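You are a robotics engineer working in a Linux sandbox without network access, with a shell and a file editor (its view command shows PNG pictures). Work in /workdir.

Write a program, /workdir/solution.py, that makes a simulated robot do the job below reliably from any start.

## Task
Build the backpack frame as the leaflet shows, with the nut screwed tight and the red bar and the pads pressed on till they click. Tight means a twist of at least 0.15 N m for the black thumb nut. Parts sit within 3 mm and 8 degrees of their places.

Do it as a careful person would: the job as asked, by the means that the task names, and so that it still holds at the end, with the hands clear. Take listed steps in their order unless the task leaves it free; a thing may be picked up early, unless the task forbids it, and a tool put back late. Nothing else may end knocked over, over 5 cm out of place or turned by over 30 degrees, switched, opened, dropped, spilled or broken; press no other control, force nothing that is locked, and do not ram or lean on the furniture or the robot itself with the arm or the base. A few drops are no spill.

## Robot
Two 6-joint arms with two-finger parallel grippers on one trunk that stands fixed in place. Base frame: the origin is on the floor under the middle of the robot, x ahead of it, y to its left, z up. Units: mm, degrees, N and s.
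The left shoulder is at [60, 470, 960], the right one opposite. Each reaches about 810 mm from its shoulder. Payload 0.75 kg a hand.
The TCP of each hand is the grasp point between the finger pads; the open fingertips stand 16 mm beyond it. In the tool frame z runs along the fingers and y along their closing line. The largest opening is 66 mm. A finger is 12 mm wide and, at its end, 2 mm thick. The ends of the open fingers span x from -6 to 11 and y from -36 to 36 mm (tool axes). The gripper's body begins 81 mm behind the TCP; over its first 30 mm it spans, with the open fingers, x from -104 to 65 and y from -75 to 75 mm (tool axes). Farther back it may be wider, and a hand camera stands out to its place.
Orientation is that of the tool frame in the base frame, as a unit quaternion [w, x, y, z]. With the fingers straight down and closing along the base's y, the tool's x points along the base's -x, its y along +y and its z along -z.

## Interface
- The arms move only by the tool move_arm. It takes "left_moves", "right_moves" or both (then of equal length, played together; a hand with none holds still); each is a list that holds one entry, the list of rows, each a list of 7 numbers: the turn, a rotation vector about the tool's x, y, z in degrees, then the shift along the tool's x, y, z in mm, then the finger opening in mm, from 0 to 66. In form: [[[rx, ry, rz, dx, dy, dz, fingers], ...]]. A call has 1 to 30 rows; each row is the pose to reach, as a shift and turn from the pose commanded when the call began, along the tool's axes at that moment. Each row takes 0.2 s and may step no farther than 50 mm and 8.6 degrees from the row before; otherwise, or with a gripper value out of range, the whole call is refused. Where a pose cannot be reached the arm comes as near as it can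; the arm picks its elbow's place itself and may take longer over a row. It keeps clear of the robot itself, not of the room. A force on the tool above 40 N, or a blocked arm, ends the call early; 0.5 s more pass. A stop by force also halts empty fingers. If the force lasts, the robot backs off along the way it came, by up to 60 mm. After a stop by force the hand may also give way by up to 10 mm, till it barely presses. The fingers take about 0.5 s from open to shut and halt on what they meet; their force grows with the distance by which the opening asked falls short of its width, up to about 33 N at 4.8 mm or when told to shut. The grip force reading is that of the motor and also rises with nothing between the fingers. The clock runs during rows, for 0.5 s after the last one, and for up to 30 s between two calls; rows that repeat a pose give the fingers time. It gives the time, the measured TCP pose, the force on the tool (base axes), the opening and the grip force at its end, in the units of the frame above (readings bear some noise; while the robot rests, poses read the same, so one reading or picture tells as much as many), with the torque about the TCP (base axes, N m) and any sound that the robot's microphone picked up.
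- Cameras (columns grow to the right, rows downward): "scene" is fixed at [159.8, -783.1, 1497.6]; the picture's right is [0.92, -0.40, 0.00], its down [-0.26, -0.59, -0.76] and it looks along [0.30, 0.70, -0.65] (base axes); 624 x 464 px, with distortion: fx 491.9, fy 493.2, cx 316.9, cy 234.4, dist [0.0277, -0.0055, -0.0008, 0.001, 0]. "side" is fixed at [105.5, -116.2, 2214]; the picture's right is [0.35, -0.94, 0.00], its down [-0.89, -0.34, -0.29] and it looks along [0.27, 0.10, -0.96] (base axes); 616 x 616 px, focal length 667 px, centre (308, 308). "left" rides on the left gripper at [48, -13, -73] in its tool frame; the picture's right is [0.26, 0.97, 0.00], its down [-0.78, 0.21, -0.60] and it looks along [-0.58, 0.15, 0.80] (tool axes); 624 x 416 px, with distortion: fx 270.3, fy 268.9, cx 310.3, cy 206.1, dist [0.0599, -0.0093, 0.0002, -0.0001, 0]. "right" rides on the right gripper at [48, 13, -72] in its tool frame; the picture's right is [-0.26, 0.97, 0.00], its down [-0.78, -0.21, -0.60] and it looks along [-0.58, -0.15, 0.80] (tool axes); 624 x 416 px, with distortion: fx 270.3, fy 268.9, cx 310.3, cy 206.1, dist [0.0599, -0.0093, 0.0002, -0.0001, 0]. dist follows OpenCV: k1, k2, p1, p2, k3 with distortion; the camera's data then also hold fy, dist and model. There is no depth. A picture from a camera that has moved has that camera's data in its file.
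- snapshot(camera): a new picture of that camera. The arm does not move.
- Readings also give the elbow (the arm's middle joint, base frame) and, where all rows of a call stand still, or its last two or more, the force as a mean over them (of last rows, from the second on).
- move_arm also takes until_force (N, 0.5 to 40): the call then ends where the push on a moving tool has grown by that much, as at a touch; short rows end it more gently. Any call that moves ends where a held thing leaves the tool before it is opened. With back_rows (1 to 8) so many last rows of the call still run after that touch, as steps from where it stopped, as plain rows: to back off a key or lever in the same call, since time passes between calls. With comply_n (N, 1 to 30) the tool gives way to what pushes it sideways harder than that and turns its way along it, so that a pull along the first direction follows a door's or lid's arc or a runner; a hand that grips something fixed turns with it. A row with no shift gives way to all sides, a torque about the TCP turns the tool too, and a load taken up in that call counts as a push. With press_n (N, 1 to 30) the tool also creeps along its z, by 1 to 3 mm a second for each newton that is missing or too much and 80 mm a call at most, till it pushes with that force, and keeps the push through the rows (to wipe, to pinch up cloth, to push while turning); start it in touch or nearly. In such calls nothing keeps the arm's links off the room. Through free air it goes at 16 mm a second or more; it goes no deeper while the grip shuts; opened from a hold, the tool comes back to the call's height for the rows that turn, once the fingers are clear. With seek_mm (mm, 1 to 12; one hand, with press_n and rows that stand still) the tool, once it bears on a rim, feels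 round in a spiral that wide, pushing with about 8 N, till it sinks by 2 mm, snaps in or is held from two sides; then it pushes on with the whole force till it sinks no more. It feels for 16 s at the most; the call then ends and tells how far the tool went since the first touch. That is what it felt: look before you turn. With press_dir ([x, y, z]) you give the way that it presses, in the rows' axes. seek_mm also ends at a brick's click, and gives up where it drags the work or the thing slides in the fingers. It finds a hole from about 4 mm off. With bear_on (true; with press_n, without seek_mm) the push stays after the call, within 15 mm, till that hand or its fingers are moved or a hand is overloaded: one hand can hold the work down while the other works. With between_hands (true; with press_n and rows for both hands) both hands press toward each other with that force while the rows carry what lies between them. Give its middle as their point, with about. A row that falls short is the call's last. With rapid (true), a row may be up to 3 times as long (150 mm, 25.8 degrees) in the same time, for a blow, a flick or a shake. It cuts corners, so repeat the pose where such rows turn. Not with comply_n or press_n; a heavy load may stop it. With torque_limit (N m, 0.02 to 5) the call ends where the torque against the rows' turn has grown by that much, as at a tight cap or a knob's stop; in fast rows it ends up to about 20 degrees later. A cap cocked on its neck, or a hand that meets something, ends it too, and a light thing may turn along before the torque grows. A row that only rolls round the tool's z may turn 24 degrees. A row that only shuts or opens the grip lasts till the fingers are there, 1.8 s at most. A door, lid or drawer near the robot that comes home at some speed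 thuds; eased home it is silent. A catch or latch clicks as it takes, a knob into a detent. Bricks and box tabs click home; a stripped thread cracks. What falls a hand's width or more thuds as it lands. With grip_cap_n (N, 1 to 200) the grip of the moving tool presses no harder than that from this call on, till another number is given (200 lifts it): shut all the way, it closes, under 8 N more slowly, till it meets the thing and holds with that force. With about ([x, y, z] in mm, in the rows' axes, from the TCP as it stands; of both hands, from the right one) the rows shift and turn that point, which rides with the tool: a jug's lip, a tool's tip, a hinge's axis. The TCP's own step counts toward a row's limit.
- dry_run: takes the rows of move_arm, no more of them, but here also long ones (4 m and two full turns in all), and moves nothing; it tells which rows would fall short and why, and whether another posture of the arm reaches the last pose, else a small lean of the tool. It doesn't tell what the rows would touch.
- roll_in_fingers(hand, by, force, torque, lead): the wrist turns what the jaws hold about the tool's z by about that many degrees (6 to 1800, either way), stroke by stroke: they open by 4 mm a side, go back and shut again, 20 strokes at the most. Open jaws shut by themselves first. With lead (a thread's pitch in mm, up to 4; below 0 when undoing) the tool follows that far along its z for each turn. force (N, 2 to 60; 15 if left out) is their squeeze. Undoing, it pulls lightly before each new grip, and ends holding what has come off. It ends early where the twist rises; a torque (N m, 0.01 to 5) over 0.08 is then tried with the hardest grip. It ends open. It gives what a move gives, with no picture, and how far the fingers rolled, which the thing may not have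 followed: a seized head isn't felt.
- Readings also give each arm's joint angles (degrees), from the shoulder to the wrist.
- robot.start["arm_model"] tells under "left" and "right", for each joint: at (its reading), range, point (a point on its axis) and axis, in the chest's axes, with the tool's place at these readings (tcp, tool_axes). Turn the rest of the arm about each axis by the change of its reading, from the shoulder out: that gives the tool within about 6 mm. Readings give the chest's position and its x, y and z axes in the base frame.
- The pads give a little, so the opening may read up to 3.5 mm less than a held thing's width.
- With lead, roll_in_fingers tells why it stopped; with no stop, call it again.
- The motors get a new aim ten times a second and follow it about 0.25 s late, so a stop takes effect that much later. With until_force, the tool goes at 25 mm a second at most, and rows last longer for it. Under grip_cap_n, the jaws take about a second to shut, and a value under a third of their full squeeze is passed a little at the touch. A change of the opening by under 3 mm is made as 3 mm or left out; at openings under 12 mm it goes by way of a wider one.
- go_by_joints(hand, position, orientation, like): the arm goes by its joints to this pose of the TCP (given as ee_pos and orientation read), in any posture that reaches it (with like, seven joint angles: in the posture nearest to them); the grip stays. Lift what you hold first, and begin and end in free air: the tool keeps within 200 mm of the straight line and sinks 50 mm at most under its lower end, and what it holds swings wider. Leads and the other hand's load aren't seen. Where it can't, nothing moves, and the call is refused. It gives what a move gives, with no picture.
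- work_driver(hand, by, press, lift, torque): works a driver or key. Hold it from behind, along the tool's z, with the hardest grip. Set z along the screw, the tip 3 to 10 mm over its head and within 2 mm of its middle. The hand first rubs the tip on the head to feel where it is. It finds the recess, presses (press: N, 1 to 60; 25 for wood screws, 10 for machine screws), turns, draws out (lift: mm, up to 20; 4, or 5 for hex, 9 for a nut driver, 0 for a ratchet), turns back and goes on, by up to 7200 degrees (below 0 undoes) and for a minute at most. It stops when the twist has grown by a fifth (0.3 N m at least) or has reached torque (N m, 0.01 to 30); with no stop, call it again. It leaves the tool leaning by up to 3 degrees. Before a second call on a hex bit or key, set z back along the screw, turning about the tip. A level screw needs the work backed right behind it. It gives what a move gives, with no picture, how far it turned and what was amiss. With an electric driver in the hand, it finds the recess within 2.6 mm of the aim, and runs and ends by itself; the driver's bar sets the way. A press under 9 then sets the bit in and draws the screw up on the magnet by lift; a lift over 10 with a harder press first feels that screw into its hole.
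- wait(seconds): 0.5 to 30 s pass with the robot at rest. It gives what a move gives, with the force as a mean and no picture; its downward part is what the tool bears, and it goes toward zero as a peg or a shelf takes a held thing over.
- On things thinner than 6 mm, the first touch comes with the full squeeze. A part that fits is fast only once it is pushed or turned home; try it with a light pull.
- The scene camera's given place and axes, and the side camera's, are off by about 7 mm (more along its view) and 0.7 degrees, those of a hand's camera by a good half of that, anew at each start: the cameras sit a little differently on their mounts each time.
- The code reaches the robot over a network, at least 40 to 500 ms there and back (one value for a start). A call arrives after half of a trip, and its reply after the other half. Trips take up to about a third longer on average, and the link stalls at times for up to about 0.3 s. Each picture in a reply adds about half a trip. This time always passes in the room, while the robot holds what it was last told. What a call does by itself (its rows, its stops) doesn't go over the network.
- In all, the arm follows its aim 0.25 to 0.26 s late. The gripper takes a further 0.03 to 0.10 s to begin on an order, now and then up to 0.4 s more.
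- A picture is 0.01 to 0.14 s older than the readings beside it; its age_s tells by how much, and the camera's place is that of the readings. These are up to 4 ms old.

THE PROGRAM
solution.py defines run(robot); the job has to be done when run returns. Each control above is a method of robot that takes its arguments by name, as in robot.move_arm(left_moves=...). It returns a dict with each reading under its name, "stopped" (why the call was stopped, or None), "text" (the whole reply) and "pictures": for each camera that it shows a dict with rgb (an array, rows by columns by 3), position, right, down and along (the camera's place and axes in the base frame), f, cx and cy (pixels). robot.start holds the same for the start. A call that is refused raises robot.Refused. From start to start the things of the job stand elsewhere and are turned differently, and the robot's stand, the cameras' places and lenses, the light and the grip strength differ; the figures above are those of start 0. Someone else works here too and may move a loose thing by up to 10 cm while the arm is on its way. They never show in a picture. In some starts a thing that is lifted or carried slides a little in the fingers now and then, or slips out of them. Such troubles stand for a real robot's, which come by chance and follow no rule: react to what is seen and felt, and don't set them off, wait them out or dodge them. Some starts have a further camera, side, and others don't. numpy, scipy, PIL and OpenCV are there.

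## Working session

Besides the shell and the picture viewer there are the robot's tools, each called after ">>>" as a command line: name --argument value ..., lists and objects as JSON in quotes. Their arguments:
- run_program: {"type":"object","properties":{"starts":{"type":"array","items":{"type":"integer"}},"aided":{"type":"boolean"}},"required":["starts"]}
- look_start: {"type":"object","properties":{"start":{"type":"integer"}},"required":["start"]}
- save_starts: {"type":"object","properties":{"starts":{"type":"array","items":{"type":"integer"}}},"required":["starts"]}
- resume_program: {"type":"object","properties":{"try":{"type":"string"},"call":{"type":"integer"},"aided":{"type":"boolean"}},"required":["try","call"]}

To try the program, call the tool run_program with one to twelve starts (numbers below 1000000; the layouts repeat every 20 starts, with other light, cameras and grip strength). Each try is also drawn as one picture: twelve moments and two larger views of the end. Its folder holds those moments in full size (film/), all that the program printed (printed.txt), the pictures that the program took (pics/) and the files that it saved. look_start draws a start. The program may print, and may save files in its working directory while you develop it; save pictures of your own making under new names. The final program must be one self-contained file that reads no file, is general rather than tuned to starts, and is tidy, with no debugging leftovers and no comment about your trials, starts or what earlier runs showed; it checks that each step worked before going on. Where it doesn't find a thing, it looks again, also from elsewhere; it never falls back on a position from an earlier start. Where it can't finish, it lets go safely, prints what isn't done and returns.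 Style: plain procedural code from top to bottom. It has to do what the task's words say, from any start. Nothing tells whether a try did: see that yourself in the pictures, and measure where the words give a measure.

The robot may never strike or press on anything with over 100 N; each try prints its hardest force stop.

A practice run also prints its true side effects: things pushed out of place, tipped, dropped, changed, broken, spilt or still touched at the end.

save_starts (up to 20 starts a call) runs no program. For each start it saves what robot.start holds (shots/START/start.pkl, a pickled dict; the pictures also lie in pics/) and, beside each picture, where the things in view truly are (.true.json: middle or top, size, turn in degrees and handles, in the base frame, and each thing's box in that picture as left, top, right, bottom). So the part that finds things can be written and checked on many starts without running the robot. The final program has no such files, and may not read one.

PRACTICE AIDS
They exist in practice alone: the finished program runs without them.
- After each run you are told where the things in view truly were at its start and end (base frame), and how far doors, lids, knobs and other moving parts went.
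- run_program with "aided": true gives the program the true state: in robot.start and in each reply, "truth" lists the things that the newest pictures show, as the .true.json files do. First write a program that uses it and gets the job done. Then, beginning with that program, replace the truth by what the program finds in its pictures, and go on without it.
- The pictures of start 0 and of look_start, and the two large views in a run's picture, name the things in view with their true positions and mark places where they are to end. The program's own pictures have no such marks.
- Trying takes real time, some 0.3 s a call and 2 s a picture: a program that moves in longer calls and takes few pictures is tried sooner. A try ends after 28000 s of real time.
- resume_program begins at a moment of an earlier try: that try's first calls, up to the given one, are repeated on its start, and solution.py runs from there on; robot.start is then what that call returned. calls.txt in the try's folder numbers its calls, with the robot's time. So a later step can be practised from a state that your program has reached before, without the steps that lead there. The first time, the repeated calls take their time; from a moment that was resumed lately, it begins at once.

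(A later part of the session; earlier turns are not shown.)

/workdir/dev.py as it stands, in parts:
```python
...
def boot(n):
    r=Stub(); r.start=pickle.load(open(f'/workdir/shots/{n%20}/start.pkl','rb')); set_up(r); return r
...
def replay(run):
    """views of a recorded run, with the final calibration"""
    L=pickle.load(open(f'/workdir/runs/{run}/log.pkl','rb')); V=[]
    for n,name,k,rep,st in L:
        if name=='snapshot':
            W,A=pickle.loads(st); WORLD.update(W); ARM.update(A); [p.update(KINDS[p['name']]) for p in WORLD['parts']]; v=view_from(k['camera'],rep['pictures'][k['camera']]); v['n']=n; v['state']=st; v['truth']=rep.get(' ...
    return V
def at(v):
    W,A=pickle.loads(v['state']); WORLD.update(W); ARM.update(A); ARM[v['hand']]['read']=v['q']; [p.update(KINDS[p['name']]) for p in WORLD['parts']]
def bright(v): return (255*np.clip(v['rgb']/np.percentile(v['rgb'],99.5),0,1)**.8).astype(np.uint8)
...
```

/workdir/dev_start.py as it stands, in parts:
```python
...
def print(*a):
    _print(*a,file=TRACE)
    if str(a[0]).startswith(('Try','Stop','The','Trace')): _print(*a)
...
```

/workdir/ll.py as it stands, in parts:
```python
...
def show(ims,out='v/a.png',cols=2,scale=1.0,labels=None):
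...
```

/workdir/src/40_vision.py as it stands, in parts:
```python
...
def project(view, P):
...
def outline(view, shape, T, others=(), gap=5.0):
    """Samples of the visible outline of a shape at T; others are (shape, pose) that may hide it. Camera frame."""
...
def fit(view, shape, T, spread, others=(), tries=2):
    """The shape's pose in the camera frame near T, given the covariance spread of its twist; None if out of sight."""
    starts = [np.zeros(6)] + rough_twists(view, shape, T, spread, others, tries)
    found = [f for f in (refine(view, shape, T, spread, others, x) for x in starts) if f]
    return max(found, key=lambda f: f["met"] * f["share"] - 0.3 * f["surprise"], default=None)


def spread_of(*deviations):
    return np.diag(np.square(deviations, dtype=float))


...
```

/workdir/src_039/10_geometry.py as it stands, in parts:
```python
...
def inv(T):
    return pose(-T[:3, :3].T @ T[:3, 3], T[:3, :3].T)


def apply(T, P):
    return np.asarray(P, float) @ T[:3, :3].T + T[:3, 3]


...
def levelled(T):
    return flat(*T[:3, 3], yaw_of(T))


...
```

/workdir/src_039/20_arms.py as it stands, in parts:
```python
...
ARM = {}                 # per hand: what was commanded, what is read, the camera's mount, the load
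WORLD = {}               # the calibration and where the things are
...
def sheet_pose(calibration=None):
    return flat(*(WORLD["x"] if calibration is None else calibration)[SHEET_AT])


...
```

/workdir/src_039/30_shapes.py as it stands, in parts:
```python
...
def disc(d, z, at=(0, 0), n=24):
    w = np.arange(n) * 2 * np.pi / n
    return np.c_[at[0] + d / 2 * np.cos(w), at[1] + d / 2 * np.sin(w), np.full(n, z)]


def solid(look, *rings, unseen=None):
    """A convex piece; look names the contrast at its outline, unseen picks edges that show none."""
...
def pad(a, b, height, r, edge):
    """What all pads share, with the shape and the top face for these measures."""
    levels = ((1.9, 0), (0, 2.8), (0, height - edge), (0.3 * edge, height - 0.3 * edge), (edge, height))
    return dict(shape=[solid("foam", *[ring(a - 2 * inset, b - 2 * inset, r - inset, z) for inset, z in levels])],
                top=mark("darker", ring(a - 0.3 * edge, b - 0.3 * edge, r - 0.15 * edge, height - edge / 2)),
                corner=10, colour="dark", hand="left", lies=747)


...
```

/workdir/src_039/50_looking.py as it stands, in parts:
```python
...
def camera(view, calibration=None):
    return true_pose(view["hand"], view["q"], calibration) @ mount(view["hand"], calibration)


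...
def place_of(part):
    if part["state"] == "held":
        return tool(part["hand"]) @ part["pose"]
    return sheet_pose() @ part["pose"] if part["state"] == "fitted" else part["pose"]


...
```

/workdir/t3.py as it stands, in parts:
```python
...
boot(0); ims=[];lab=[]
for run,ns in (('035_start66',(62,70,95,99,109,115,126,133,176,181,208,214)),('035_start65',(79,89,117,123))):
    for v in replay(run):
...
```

```bash
cd /workdir; cat > t7.py <<'EOF'
exec(open('dev.py').read()); boot(0)
def rod(d):
    return [solid("copper", *[disc(dd, x, (0, 5), 32)[:, [2, 0, 1]] for dd, x in ((7, -125), (d, -121.8), (d, 121.8), (7, 125))])]
sh=rod(10); ims=[]
for run,ns in (('035_start66',(47,59)),('039_start70',(47,61))):
  for v in replay(run):
    if v['n'] not in ns: continue
    at(v); c=camera(v); p=ARM['right']['holds']
    if p: f=fit(v,sh,inv(c)@place_of(p),spread_of(2,1,2,.01,2,1))
    else:
        p=min([p for p in WORLD['parts'] if p['name']=='stay'],key=lambda p:np.linalg.norm(apply(p['pose'],(-100,0,0))[:2]-apply(c,(0,0,150))[:2]))
        T=levelled(p['pose']); T[2,3]=sheet_pose()[2,3]+12
        f=fit(v,sh,inv(c)@T,spread_of(3,3,.01,.01,.01,1))
    o=outline(v,sh,f['T']); k=7
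    im=cv2.resize(bright(v),None,fx=k,fy=k,interpolation=cv2.INTER_CUBIC)
    for u in o['uv']: cv2.circle(im,(int((u[0]+.5)*k),int((u[1]+.5)*k)),2,(0,0,255),-1)
    for x in (100,-90):
        cc=(project(v,apply(f['T'],(x,0,5)))*k).astype(int); r=190
        ims.append(np.pad(im,((r,r),(r,r),(0,0)))[cc[1]:cc[1]+2*r,cc[0]:cc[0]+2*r])
ll.show(ims,cols=4,scale=1)
EOF
python t7.py
```

```text
(no output)
```

View /workdir/v/a.png

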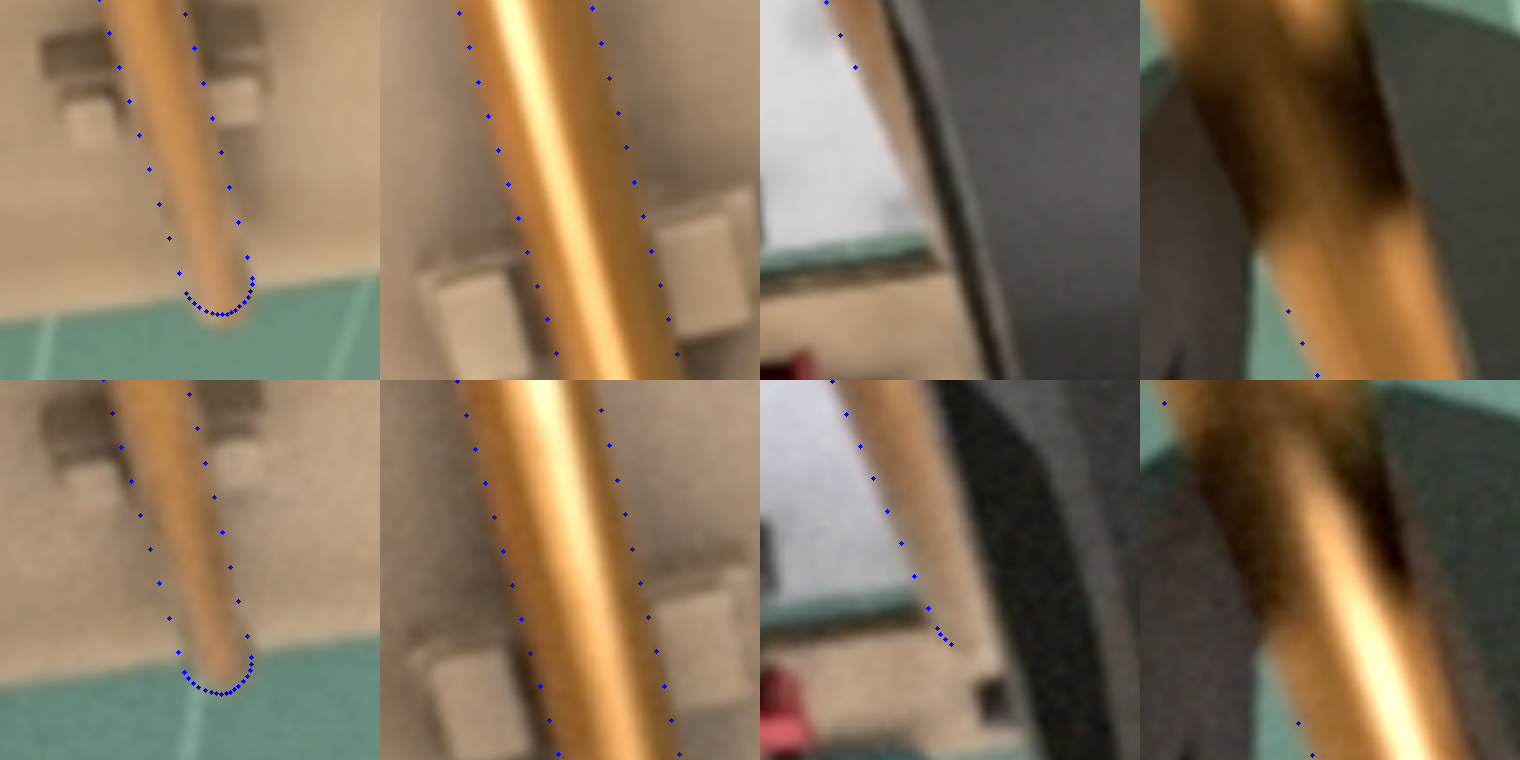

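```bash
cd /workdir; cat > t8.py <<'EOF'
exec(open('dev.py').read()); boot(0)
V=replay('041_start66')
for v in V[:6]:
    print(v['n'],v['hand'],[t for t in v['truth'] if 'stay' in t['name'] or 'sheet' in t['name']][:3])
EOF
python t8.py | cut -c1-900
```

```text
47 right [{'name': 'frame stay', 'centre': [554.0, -297.0, 761.0], 'size': [10.0, 10.0, 250.0], 'yaw': 107.0, 'tilt': 90, 'foot_top_z': [755.0, 767.0]}, {'name': 'frame stay', 'centre': [572.0, -354.0, 761.0], 'size': [10.0, 10.0, 250.0], 'yaw': 107.0, 'tilt': 90, 'foot_top_z': [755.0, 767.0]}, {'name': 'stay board', 'centre': [563.0, -327.0, 750.0], 'size': [130.0, 290.0, 20.0], 'yaw': -73.0, 'tilt': 0, 'foot_top_z': [740.0, 760.0]}]
49 right [{'name': 'frame stay', 'centre': [554.0, -297.0, 761.0], 'size': [10.0, 10.0, 250.0], 'yaw': 107.0, 'tilt': 90, 'foot_top_z': [755.0, 767.0]}, {'name': 'frame stay', 'centre': [572.0, -354.0, 761.0], 'size': [10.0, 10.0, 250.0], 'yaw': 107.0, 'tilt': 90, 'foot_top_z': [755.0, 767.0]}, {'name': 'stay board', 'centre': [563.0, -327.0, 750.0], 'size': [130.0, 290.0, 20.0], 'yaw': -73.0, 'tilt': 0, 'foot_top_z': [740.0, 760.0]}]
59 right [{'name': 'frame stay', 'centre': [456.0, -94.0, 793.0], 'size': [10.0, 10.0, 250.0], 'yaw': -180.0, 'tilt': 90, 'foot_top_z': [786.0, 800.0]}, {'name': 'frame stay', 'centre': [572.0, -354.0, 761.0], 'size': [10.0, 10.0, 250.0], 'yaw': 107.0, 'tilt': 90, 'foot_top_z': [755.0, 767.0]}, {'name': 'backpack frame sheet', 'centre': [520.0, 80.0, 755.0], 'size': [300.0, 180.0, 31.0], 'yaw': -90.0, 'tilt': 0, 'foot_top_z': [740.0, 771.0]}]
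63 left [{'name': 'frame stay', 'centre': [458.0, -89.0, 751.0], 'size': [10.0, 10.0, 250.0], 'yaw': -180.0, 'tilt': 90, 'foot_top_z': [745.0, 758.0]}, {'name': 'frame stay', 'centre': [572.0, -354.0, 761.0], 'size': [10.0, 10.0, 250.0], 'yaw': 107.0, 'tilt': 90, 'foot_top_z': [755.0, 767.0]}, {'name': 'backpack frame sheet', 'centre': [520.0, 80.0, 755.0], 'size': [300.0, 180.0, 31.0], 'yaw': -90.0, 'tilt': 0, 'foot_top_z': [740.0, 771.0]}]
64 right [{'name': 'frame stay', 'centre': [458.0, -89.0, 751.0], 'size': [10.0, 10.0, 250.0], 'yaw': -180.0, 'tilt': 90, 'foot_top_z': [745.0, 758.0]}, {'name': 'frame stay', 'centre': [572.0, -354.0, 761.0], 'size': [10.0, 10.0, 250.0], 'yaw': 107.0, 'tilt': 90, 'foot_top_z': [755.0, 767.0]}, {'name': 'backpack frame sheet', 'centre': [520.0, 80.0, 755.0], 'size': [300.0, 180.0, 31.0], 'yaw': -90.0, 'tilt': 0, 'foot_top_z': [740.0, 771.0]}]
67 left [{'name': 'frame stay', 'centre': [457.0, -88.0, 752.0], 'size': [10.0, 10.0, 250.0], 'yaw': 180.0, 'tilt': 90, 'foot_top_z': [745.0, 758.0]}, {'name': 'frame stay', 'centre': [572.0, -354.0, 761.0], 'size': [10.0, 10.0, 250.0], 'yaw': 107.0, 'tilt': 90, 'foot_top_z': [755.0, 767.0]}, {'name': 'backpack frame sheet', 'centre': [520.0, 80.0, 755.0], 'size': [300.0, 180.0, 31.0], 'yaw': -90.0, 'tilt': 0, 'foot_top_z': [740.0, 771.0]}]
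```

```bash
cd /workdir && ls && wc -l src/*.py && cat mk.sh && cat src/80_steps.py
```

```text
M.pkl
__pycache__
an.sh
ba.py
cal_fing.py
cal_kin.py
cal_sheet.py
dev.py
dev_start.py
drop.py
drop_23.pkl
drop_34.pkl
drop_41.pkl
drop_45.pkl
drop_46.pkl
drop_52.pkl
drop_59.pkl
e1.py
exp.py
exp0.py
explore_lib.py
fakeplan.py
fitparts.py
heldpads.pkl
hue.npy
kin.pkl
kin.py
ll.py
mk.sh
mkstate.py
models0.py
montage.py
none.py
pics
plan1.py
pr.sh
runs
sheetT.pkl
sheetT2.pkl
shots
solution.py
src
src_025
src_028
src_039
src_old
st.pkl
start0
stayviews.pkl
sub.py
t.py
t1.py
t2.py
t3.py
t4.py
t5.py
t6.py
t7.py
t8.py
t_collect.py
t_drop.py
t_wb.py
v
vis0.py
x004.pkl
xlib.py
  104 src/10_geometry.py
  239 src/20_arms.py
  112 src/30_shapes.py
  183 src/40_vision.py
  127 src/45_maps.py
  203 src/50_looking.py
  152 src/60_survey.py
   89 src/65_planning.py
  219 src/70_grasping.py
  402 src/80_steps.py
   85 src/90_run.py
 1915 total
#!/bin/bash
# usage: mk.sh [exp.py [state.pkl]]
cat src/*.py > solution.py
if [ -n "$2" ]; then python - "$2" >> solution.py <<'P'
import pickle,sys,zlib,base64
n,s=pickle.load(open(sys.argv[1],'rb')); print('CALL0=%d\nSTATE=%r'%(n,base64.b64encode(zlib.compress(s)))); print('resume at call',n,file=sys.stderr)
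P
fi
if [ -n "$1" ]; then cat dev_start.py $1 >> solution.py; fi
python -m py_compile solution.py
# ---------------------------------------------------------------- sliding the sheet

def slide(robot, places):
    """Slides the sheet along a route, as far as one handle stays in reach."""
    runs = np.cumprod(handles_in_reach(places, 18), 0).sum(0)
    handle = hand_pose((HANDLES[runs.argmax()], HANDLE_SIDE, FINGERTIP[2] + 4), 0)
    park(robot, "right")
    travel(robot, "left", raised(sheet_pose() @ handle, 45), opening=66)
    if not see_sheet(look(robot, "left"), 2) or np.linalg.norm(sheet_place() - places[0]) > 6:
        search_sheet(robot, "left")
        return
    close_on(robot, "left", sheet_pose() @ handle, 32, 15, 20)
    fine = np.array([np.interp(np.arange(1, 2 * runs.max() - 1) / 2, np.arange(len(places)), column) for column in places.T]).T
    grip, z = inv(tool("left")) @ sheet_pose(), sheet_pose()[2, 3] + 1.5
    try:
        follow(robot, "left", [flat(x, y, z, yaw) @ handle for x, y, yaw in fine])
    finally:
        T = tool("left") @ grip
        WORLD["x"][[48, 49, 51]] = T[0, 3], T[1, 3], yaw_of(T)
        doubt_sheet(4, 2)
    set_fingers(robot, "left", 32)
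    rise(robot, "left")
    set_fingers(robot, "left", 66)
    if not see_sheet(look(robot, "left")):
        search_sheet(robot, "left")


def clear_the_way(robot, jobs):
    """Takes away the loose part that is most in the way of the sheet; a stay is kept in the hand."""
    name, seat = jobs[0]
    places = route_for(jobs, room_for_sheet([]))
    parts = [part for part in loose_parts() if not on_sheet(part) and not ARM[part["hand"]]["holds"]]
    if places is None or not parts:
        raise Trouble(f"the sheet cannot be brought to where the {name} can be fitted")
    swept = list(spots(places, *footprint(SHEET, np.eye(4), 12).T))
    if name == "stay":
        swept.append(np.vstack([stay_lane(places[-1], pose((0, v, 0)) @ seat) for v in (-26, 26)]))
    room = room_in(painted(swept))
    part = min(parts, key=lambda part: np.percentile(room[painted([footprint(part, part["pose"])])], 10))
    if part["name"] == "stay":
        grip_stay(robot, part)
    else:
        pick(robot, part)
        see_held(look(robot, "left"), part)
        lay_down(robot, part, swept)


def bring_sheet(robot, jobs):
    """Sees to it that the sheet lies where the first of these jobs can be done."""
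    for _ in range(8):
        around = [part for part in loose_parts() if not on_sheet(part)]
        if suits(jobs[0], sheet_place(), room_for_sheet([part for part in around if part["name"] != "stay"]), 10):
            return
        places = route_for(jobs, room_for_sheet(around))
        if places is None:
            clear_the_way(robot, jobs)
        else:
            slide(robot, places)
    raise Trouble("the sheet does not come to where it is needed")


def put_sheet_back(robot):
    def away(places):
        return np.linalg.norm((places - WORLD["home"]) * (1, 1, 2), axis=-1)

    for _ in range(4):
        places = route(room_for_sheet([]), lambda places: -40 * away(places)) if away(sheet_place()) > 20 else None
        if places is None or len(places) < 2:
            return
        slide(robot, places)


def nearest_loose(name, seat):
    return min((part for part in loose_parts() if part["name"] == name),
               key=lambda part: np.linalg.norm((part["pose"] - sheet_pose() @ seat)[:2, 3]))


def offset(part, seat):
    """How far a part is from its seat: shift and turn in the seat's frame."""
    return untwist(inv(sheet_pose() @ seat) @ place_of(part))


# ---------------------------------------------------------------- the stays

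LOOP_MOUTH = 22.0       # where along the sheet a stay's tip enters its loop
STAY_HOME = -136.5      # and where it meets the end of its pocket
AFLOAT = 1.2            # the tip enters this high above the sheet, which it would otherwise drag along


def stay_ends(part):
    """The tip and the rear end of a stay, in the sheet's frame."""
    return apply(inv(sheet_pose()) @ place_of(part), [(125, 0, 5), (-125, 0, 5)])


def in_channel(part):
    """Whether a stay has passed through one of the loops."""
    ends = stay_ends(part)
    return ends[:, 0].min() < 12 and (np.abs(np.abs(ends[:, 1]) - 62) < 9).all() and (ends[:, 2] < 12).all()


def stay_grasp(part):
    """The cost and the hand's pose for taking a stay near its rear end; the hand rolls round it where the wrist needs that."""
    choices = []
    for lean in range(STAY_LEAN, 0, -5):
        for roll in (0, -8, 8, -16, 16):
            G = levelled(part["pose"]) @ pose(R=turn((roll, 0, 0))) @ hand_pose((0, 0, 0), 0, lean)
            G[:3, 3] = apply(part["pose"], (-100, 0, 5)) + (part["tips"] - 5) * UP - G[:3, :3] @ (8.3, 0, FINGERTIP[2])
            points = finger_points(G, 30)
            lift = max(0, (ground(points) + 1 - points[:, 2]).max())
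            cost = (STAY_LEAN - lean) / 2 + abs(roll) / 8 + 2 * lift
            choices.append((cost if slack("right", G) > 0.5 else np.inf, raised(G, lift)))
    return min(choices, key=lambda choice: choice[0])


def look_at_stay(robot, part, along, turns):
    """A close view of a point of the stay, from the first of these directions that the right arm can manage."""
    target, yaw = apply(part["pose"], (along, 0, 5)), yaw_of(part["pose"])
    return next(filter(None, (look_at(robot, "right", target, 150, yaw + more) for more in turns)), None)


def grip_stay(robot, part):
    def handicap(T):
        if in_channel(part):
            return np.cos(np.radians(yaw_of(T) - yaw_of(sheet_pose())))
        return min(stay_grasp(dict(part, pose=T))[0], 99) - np.cos(np.radians(yaw_of(T) - bearing("right", T[:3, 3])))

    part["pose"] = min((part["pose"], part["pose"] @ flat(0, 0, 0, 180)), key=handicap)
    for along, turns in ((-105, (0, 20, -20)), (-90, (70, -70, 45, -45))):
        for _ in range(3):
            view = look_at_stay(robot, part, along, turns)
            if not view or look_again(view, part) <= 6:
                break
    cost, G = stay_grasp(part)
    if cost == np.inf:
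        raise Trouble("a stay is out of reach")
    travel(robot, "right", raised(G, 25), opening=30)
    close_on(robot, "right", G, 30, 10, 10)
    take(part)


def feeding(part, seat, tip, height=0.0):
    """The hand's pose that has the stay's tip at that point of its channel, dipping slightly."""
    return sheet_pose() @ flat(tip, seat[1, 3], height, 180) @ pose(R=turn((0, 0.4, 0))) @ pose((-125, 0, 0)) @ inv(part["pose"])


def watch_stay(robot, part):
    """The left camera measures the held stay against the sheet; returns how far along the tip is."""
    view = look(robot, "left")
    check_sheet(view, 2)
    part["spread"] = spread_of(2, 2, 2, 0, 0.8, 1)
    adopt_part(part, fit_part(view, part))
    return stay_ends(part)[0, 0]


def post_watch(robot, seat):
    """Sets the left camera over the pocket, looking up the channel."""
    target, yaw = apply(sheet_pose(), (-140, 0.7 * seat[1, 3], 0)), yaw_of(sheet_pose())
    T = next((T for T in (vantage("left", target, 150, yaw + more) for more in (0, 20, -20)) if T is not None), None)
    if T is None:
        raise Trouble("the left camera cannot watch the stay")
    travel(robot, "left", T, opening=66)


def carry_stay(robot, part, goal):
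    """Carries a stay across; its tip curves toward the robot as far as it takes to pass what stands behind the work."""
    rise(robot, "right")
    rod, poses = apply(part["pose"], np.linspace((125, 0, 5), (0, 0, 5), 6)), path("right", goal, 6)
    first, last = apply(tool("right"), rod[0]), apply(goal, rod[0])
    t = np.arange(1, len(poses) + 1) / len(poses)

    def curved(bend):
        tips = first + np.outer(t, last - first) - np.outer(t * (1 - t) ** 2, (bend * np.linalg.norm(last - first), 0, 0))
        return [pose((tip - apply(T, rod[0])) * (1, 1, 0)) @ T for tip, T in zip(tips, poses)]

    def risk(T):
        return max(45 - at_cells(WORLD["room aloft"], apply(T, rod)[:, :2]).min(), -4 * slack("right", T), 0)

    follow(robot, "right", min(map(curved, (0, 0.4, -0.4, 0.8, 1.2, 1.6)), key=lambda way: sum(risk(T) ** 2 for T in way)))


def enter_loop(robot, part, seat):
    onward = -sheet_pose()[:3, 0]
    carry_stay(robot, part, feeding(part, seat, 50, CARRIED - sheet_pose()[2, 3]))
    see_held(look(robot, "right"), part)
    for _ in range(3):
        before = feeding(part, seat, 45, 4)
        settle(robot, "right", before, point=apply(part["pose"], (125, 0, 5)), side=1.5)
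        watch_stay(robot, part)
        if np.linalg.norm(stay_ends(part)[0] - (45, seat[1, 3], 9)) < 5:
            break
    settle(robot, "right", feeding(part, seat, 35, AFLOAT), point=apply(part["pose"], (125, 0, 5)), side=1, onward=onward)
    for _ in range(3):
        move(robot, "right", feeding(part, seat, -5, AFLOAT), 5)
        tip = watch_stay(robot, part)
        if tip < 10:
            return
        if tip > LOOP_MOUTH - 2:
            break
    move(robot, "right", feeding(part, seat, 50, AFLOAT), 7)
    raise Mishap("the stay missed its loop")


def insert_stay(robot, name, seat):
    part = ARM["right"]["holds"] or nearest_loose(name, seat)
    post_watch(robot, seat)
    if part["state"] == "loose":
        grip_stay(robot, part)
    if not in_channel(part):
        if slack("right", feeding(part, seat, STAY_HOME)) < -2:
            raise Mishap("the sheet lies too far off for this grip")
        enter_loop(robot, part, seat)
    for tip, step in ((-52, 7), (-98, 7), (STAY_HOME - 4, 4)):
        if stay_ends(part)[0, 0] > tip:
            move(robot, "right", feeding(part, seat, tip), step)
            watch_stay(robot, part)
    release(robot, part)
    view = look_at_stay(robot, part, -135, (0, 20, -20)) or look(robot, "right")
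    check_sheet(view, 1.5)
    look_again(view, part)
    if not in_channel(part) or stay_ends(part)[0, 0] > STAY_HOME + 1.8:
        raise Mishap("the stay is not home in its pocket")
    part.update(state="fitted", pose=seat)


# ---------------------------------------------------------------- the bar, the plate and the pads

def over(part, seat, height):
    """The left hand's pose that holds the part so high above its seat."""
    X = pose(part["pose"][:3, 3], FINGERS_DOWN) if part["name"] == "nut" else part["pose"]
    return raised(sheet_pose() @ seat, height) @ inv(X)


def see_both(robot, part, seat):
    """Measures the sheet and the held part in one picture; returns how far that moved the part's aim."""
    before, view = offset(part, seat), look(robot, "left")
    check_sheet(view)
    shown = see_held(view, part)
    if seat_cost(part, seat, part["pose"]) == np.inf:
        raise Awkward(f"the {part['name']} sits badly in the fingers")
    change = offset(part, seat) - before
    return np.linalg.norm(change[:3]) + 0.3 * np.linalg.norm(change[3:]) if shown else np.inf


def fetch(robot, name, seat):
    """Brings a part over its seat; returns it, and the seat turned the way it will take it."""
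    part = ARM["left"]["holds"] or nearest_loose(name, seat)
    if part["state"] == "loose":
        pick(robot, part, seat)
    if not see_held(look(robot, "left"), part):
        raise Awkward(f"the {name} does not show in the fingers")
    cost, seat = min(((seat_cost(part, way, part["pose"]), way) for way in seats_for(part, seat)), key=lambda choice: choice[0])
    if cost == np.inf:
        raise Awkward(f"the {name} cannot be fitted as it is held")
    travel(robot, "left", over(part, seat, CARRIED - (sheet_pose() @ seat)[2, 3]))
    see_both(robot, part, seat)
    return part, seat


def lower(robot, part, seat, heights, end):
    """Lines the part up by eye at each of these heights above its seat, then lowers it straight to the height end."""
    for height in heights:
        for _ in range(3):
            settle(robot, "left", over(part, seat, height), point=part["pose"][:3, 3])
            if see_both(robot, part, seat) < 2.5:
                break
    settle(robot, "left", over(part, seat, heights[-1]), point=part["pose"][:3, 3], side=0.35)
    WORLD["heard"] = ""
    go_on(robot, "left", over(part, seat, heights[-1]), over(part, seat, end))


def clicked():
    return "snap" in WORLD["heard"] or "click" in WORLD["heard"]


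def press_on(robot, name, seat):
    part, seat = fetch(robot, name, seat)
    lower(robot, part, seat, (16,) if name == "bar" else (12.5,), 0)
    resting = ARM["left"]["command"]
    try:
        for force in (19, 27):
            push = bearing_down("left", force)
            send(robot, "left", [resting + share * push for share in (0.25, 0.5, 0.75, 1, 1, 1, 0.5, 0)])
            if clicked():
                break
    except Mishap:
        if not clicked():
            raise
    doubt_sheet(3, 1.5)
    if not clicked():
        raise Mishap(f"the {name} did not click")
    try:
        release(robot, part, "fitted")
    finally:
        part["pose"] = seat


def seated(robot, part, seat):
    """Measures a part that was let go over its seat; returns its offset."""
    view = look(robot, "left")
    check_sheet(view, 1.5)
    if not adopt_part(part, fit_part(view, part), 0.5) or np.linalg.norm(offset(part, seat)[:2]) > 3:
        forget(part)
        raise Mishap(f"the {part['name']} is not on its seat")
    return offset(part, seat)


def lay_plate(robot, name, seat):
    part, seat = fetch(robot, name, seat)
    lower(robot, part, seat, (20, 9), -1)
    if offset(part, seat)[2] > 2.2:
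        raise Mishap("the plate did not drop over its key")
    release(robot, part, "fitted")
    set_fingers(robot, "left", 66)
    off = seated(robot, part, seat)
    if off[2] > 2.2 or np.linalg.norm(off[3:]) > 7:
        forget(part)
        raise Mishap("the plate does not lie flat on its key")


# ---------------------------------------------------------------- the nut

# Twists as read at the wrist, in N m.  Both leave the 0.15 that is asked for after the joint's friction;
# the lower one counts where the fingers slide round the nut before they reach the higher.
TIGHT, SLIDING = 0.28, 0.23
ROLL = np.eye(6)[5]


def turn_nut(robot, force, stride, hold=NUT_HOLD):
    """One stroke about the nut's axis, pressing down so that the sheet stays put; returns whether the nut felt tight."""
    arm, push, felt = ARM["left"], bearing_down("left", force), [0.0]
    send(robot, "left", [arm["command"] + push / 2, arm["command"] + push])
    while max(felt) < TIGHT and np.sum(np.array(felt) > SLIDING) < 2 and arm["command"][5] < NUT_STROKE[1] - 5:
        step = min(stride / 2 if felt[-1] > TIGHT / 2 else stride, NUT_STROKE[1] - arm["command"][5])
        axis, angles = forward("left", arm["command"]) @ pose(hold), np.linspace(0, step, int(step / 8) + 2)[1:]
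        send(robot, "left", [joints("left", axis @ flat(0, 0, 0, angle) @ pose(-hold)) for angle in angles], rest=2)
        felt.append(-arm["torque"] @ forward("left", arm["read"])[:3, 2])
        if arm["width"] < 20:
            raise Mishap("the fingers slid off the nut")
    send(robot, "left", [arm["command"] - push + ROLL * (arm["read"] - arm["command"])])
    return max(felt) > SLIDING


def spin_to(robot, reading):
    """Turns the last joint of the left arm alone."""
    way = reading - ARM["left"]["command"][5]
    rows = int(abs(way) / 22) + 1
    send(robot, "left", ARM["left"]["command"] + np.outer(np.arange(1, rows + 1) / rows * way, ROLL))


def nut_grasp(part, seat, reading):
    """The hand round the nut on its stud, with the fingertips clear of the plate."""
    height = max(offset(part, seat)[2] + 2, 5.5)
    return raised(sheet_pose() @ wound(seat, reading) @ hand_pose((0, 0, 0), 0) @ pose(-NUT_HOLD), height)


def measure_nut(robot, part, seat):
    """Lets go of the nut and returns how high it still stands above its seat."""
    set_fingers(robot, "left", 44)
    grasp = nut_grasp(part, seat, lookout(seat))
    if np.linalg.norm((grasp - tool("left"))[:2, 3]) > 7 or tool("left")[2, 3] > grasp[2, 3] + 15:
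        travel(robot, "left", raised(grasp, 15))
    else:
        move(robot, "left", raised(tool("left"), grasp[2, 3] + 6 - tool("left")[2, 3]), 5)
        spin_to(robot, lookout(seat))
    part["spread"] = spread_of(0.7, 0.7, 2.5, 0.5, 0.5, 0)
    return seated(robot, part, seat)[2]


def start_nut(robot, part, seat):
    """Sets the nut over the tip of its stud and gives it a first turn."""
    fetch(robot, "nut", seat)
    spin_to(robot, NUT_STROKE[0])
    lower(robot, part, wound(seat, NUT_STROKE[0]), (15,), 5.5)
    see_both(robot, part, seat)
    if offset(part, seat)[2] > 8.5 or np.linalg.norm(offset(part, seat)[:2]) > 1.7:
        raise Mishap("the nut did not slip over its stud")
    ARM["left"]["holds"], hold = None, part["pose"][:3, 3]
    part.update(state="fitted", pose=raised(seat, 7.5))
    turn_nut(robot, 4, 300, hold)


def screw_nut(robot, name, seat):
    part = next(part for part in WORLD["parts"] if part["name"] == name)
    if part["state"] != "fitted":
        start_nut(robot, part, seat)
    heights, tight = [], 0
    while tight < 2:
        heights.append(measure_nut(robot, part, seat))
        if len(heights) > 4 and heights[-1] > heights[-5] - 0.8:
            if heights[-1] > 6:
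                part.update(state="loose", pose=place_of(part))
            raise Mishap("the nut does not run down its thread")
        spin_to(robot, NUT_STROKE[0])
        close_on(robot, "left", nut_grasp(part, seat, NUT_STROKE[0]), 44, 0, part["size"][1])
        if heights[-1] > 2.2:
            turn_nut(robot, 4, 300)
        else:
            tight = tight + 1 if turn_nut(robot, 12, 10 if tight else 20) else 0
    set_fingers(robot, "left", 44)
    rise(robot, "left")
```

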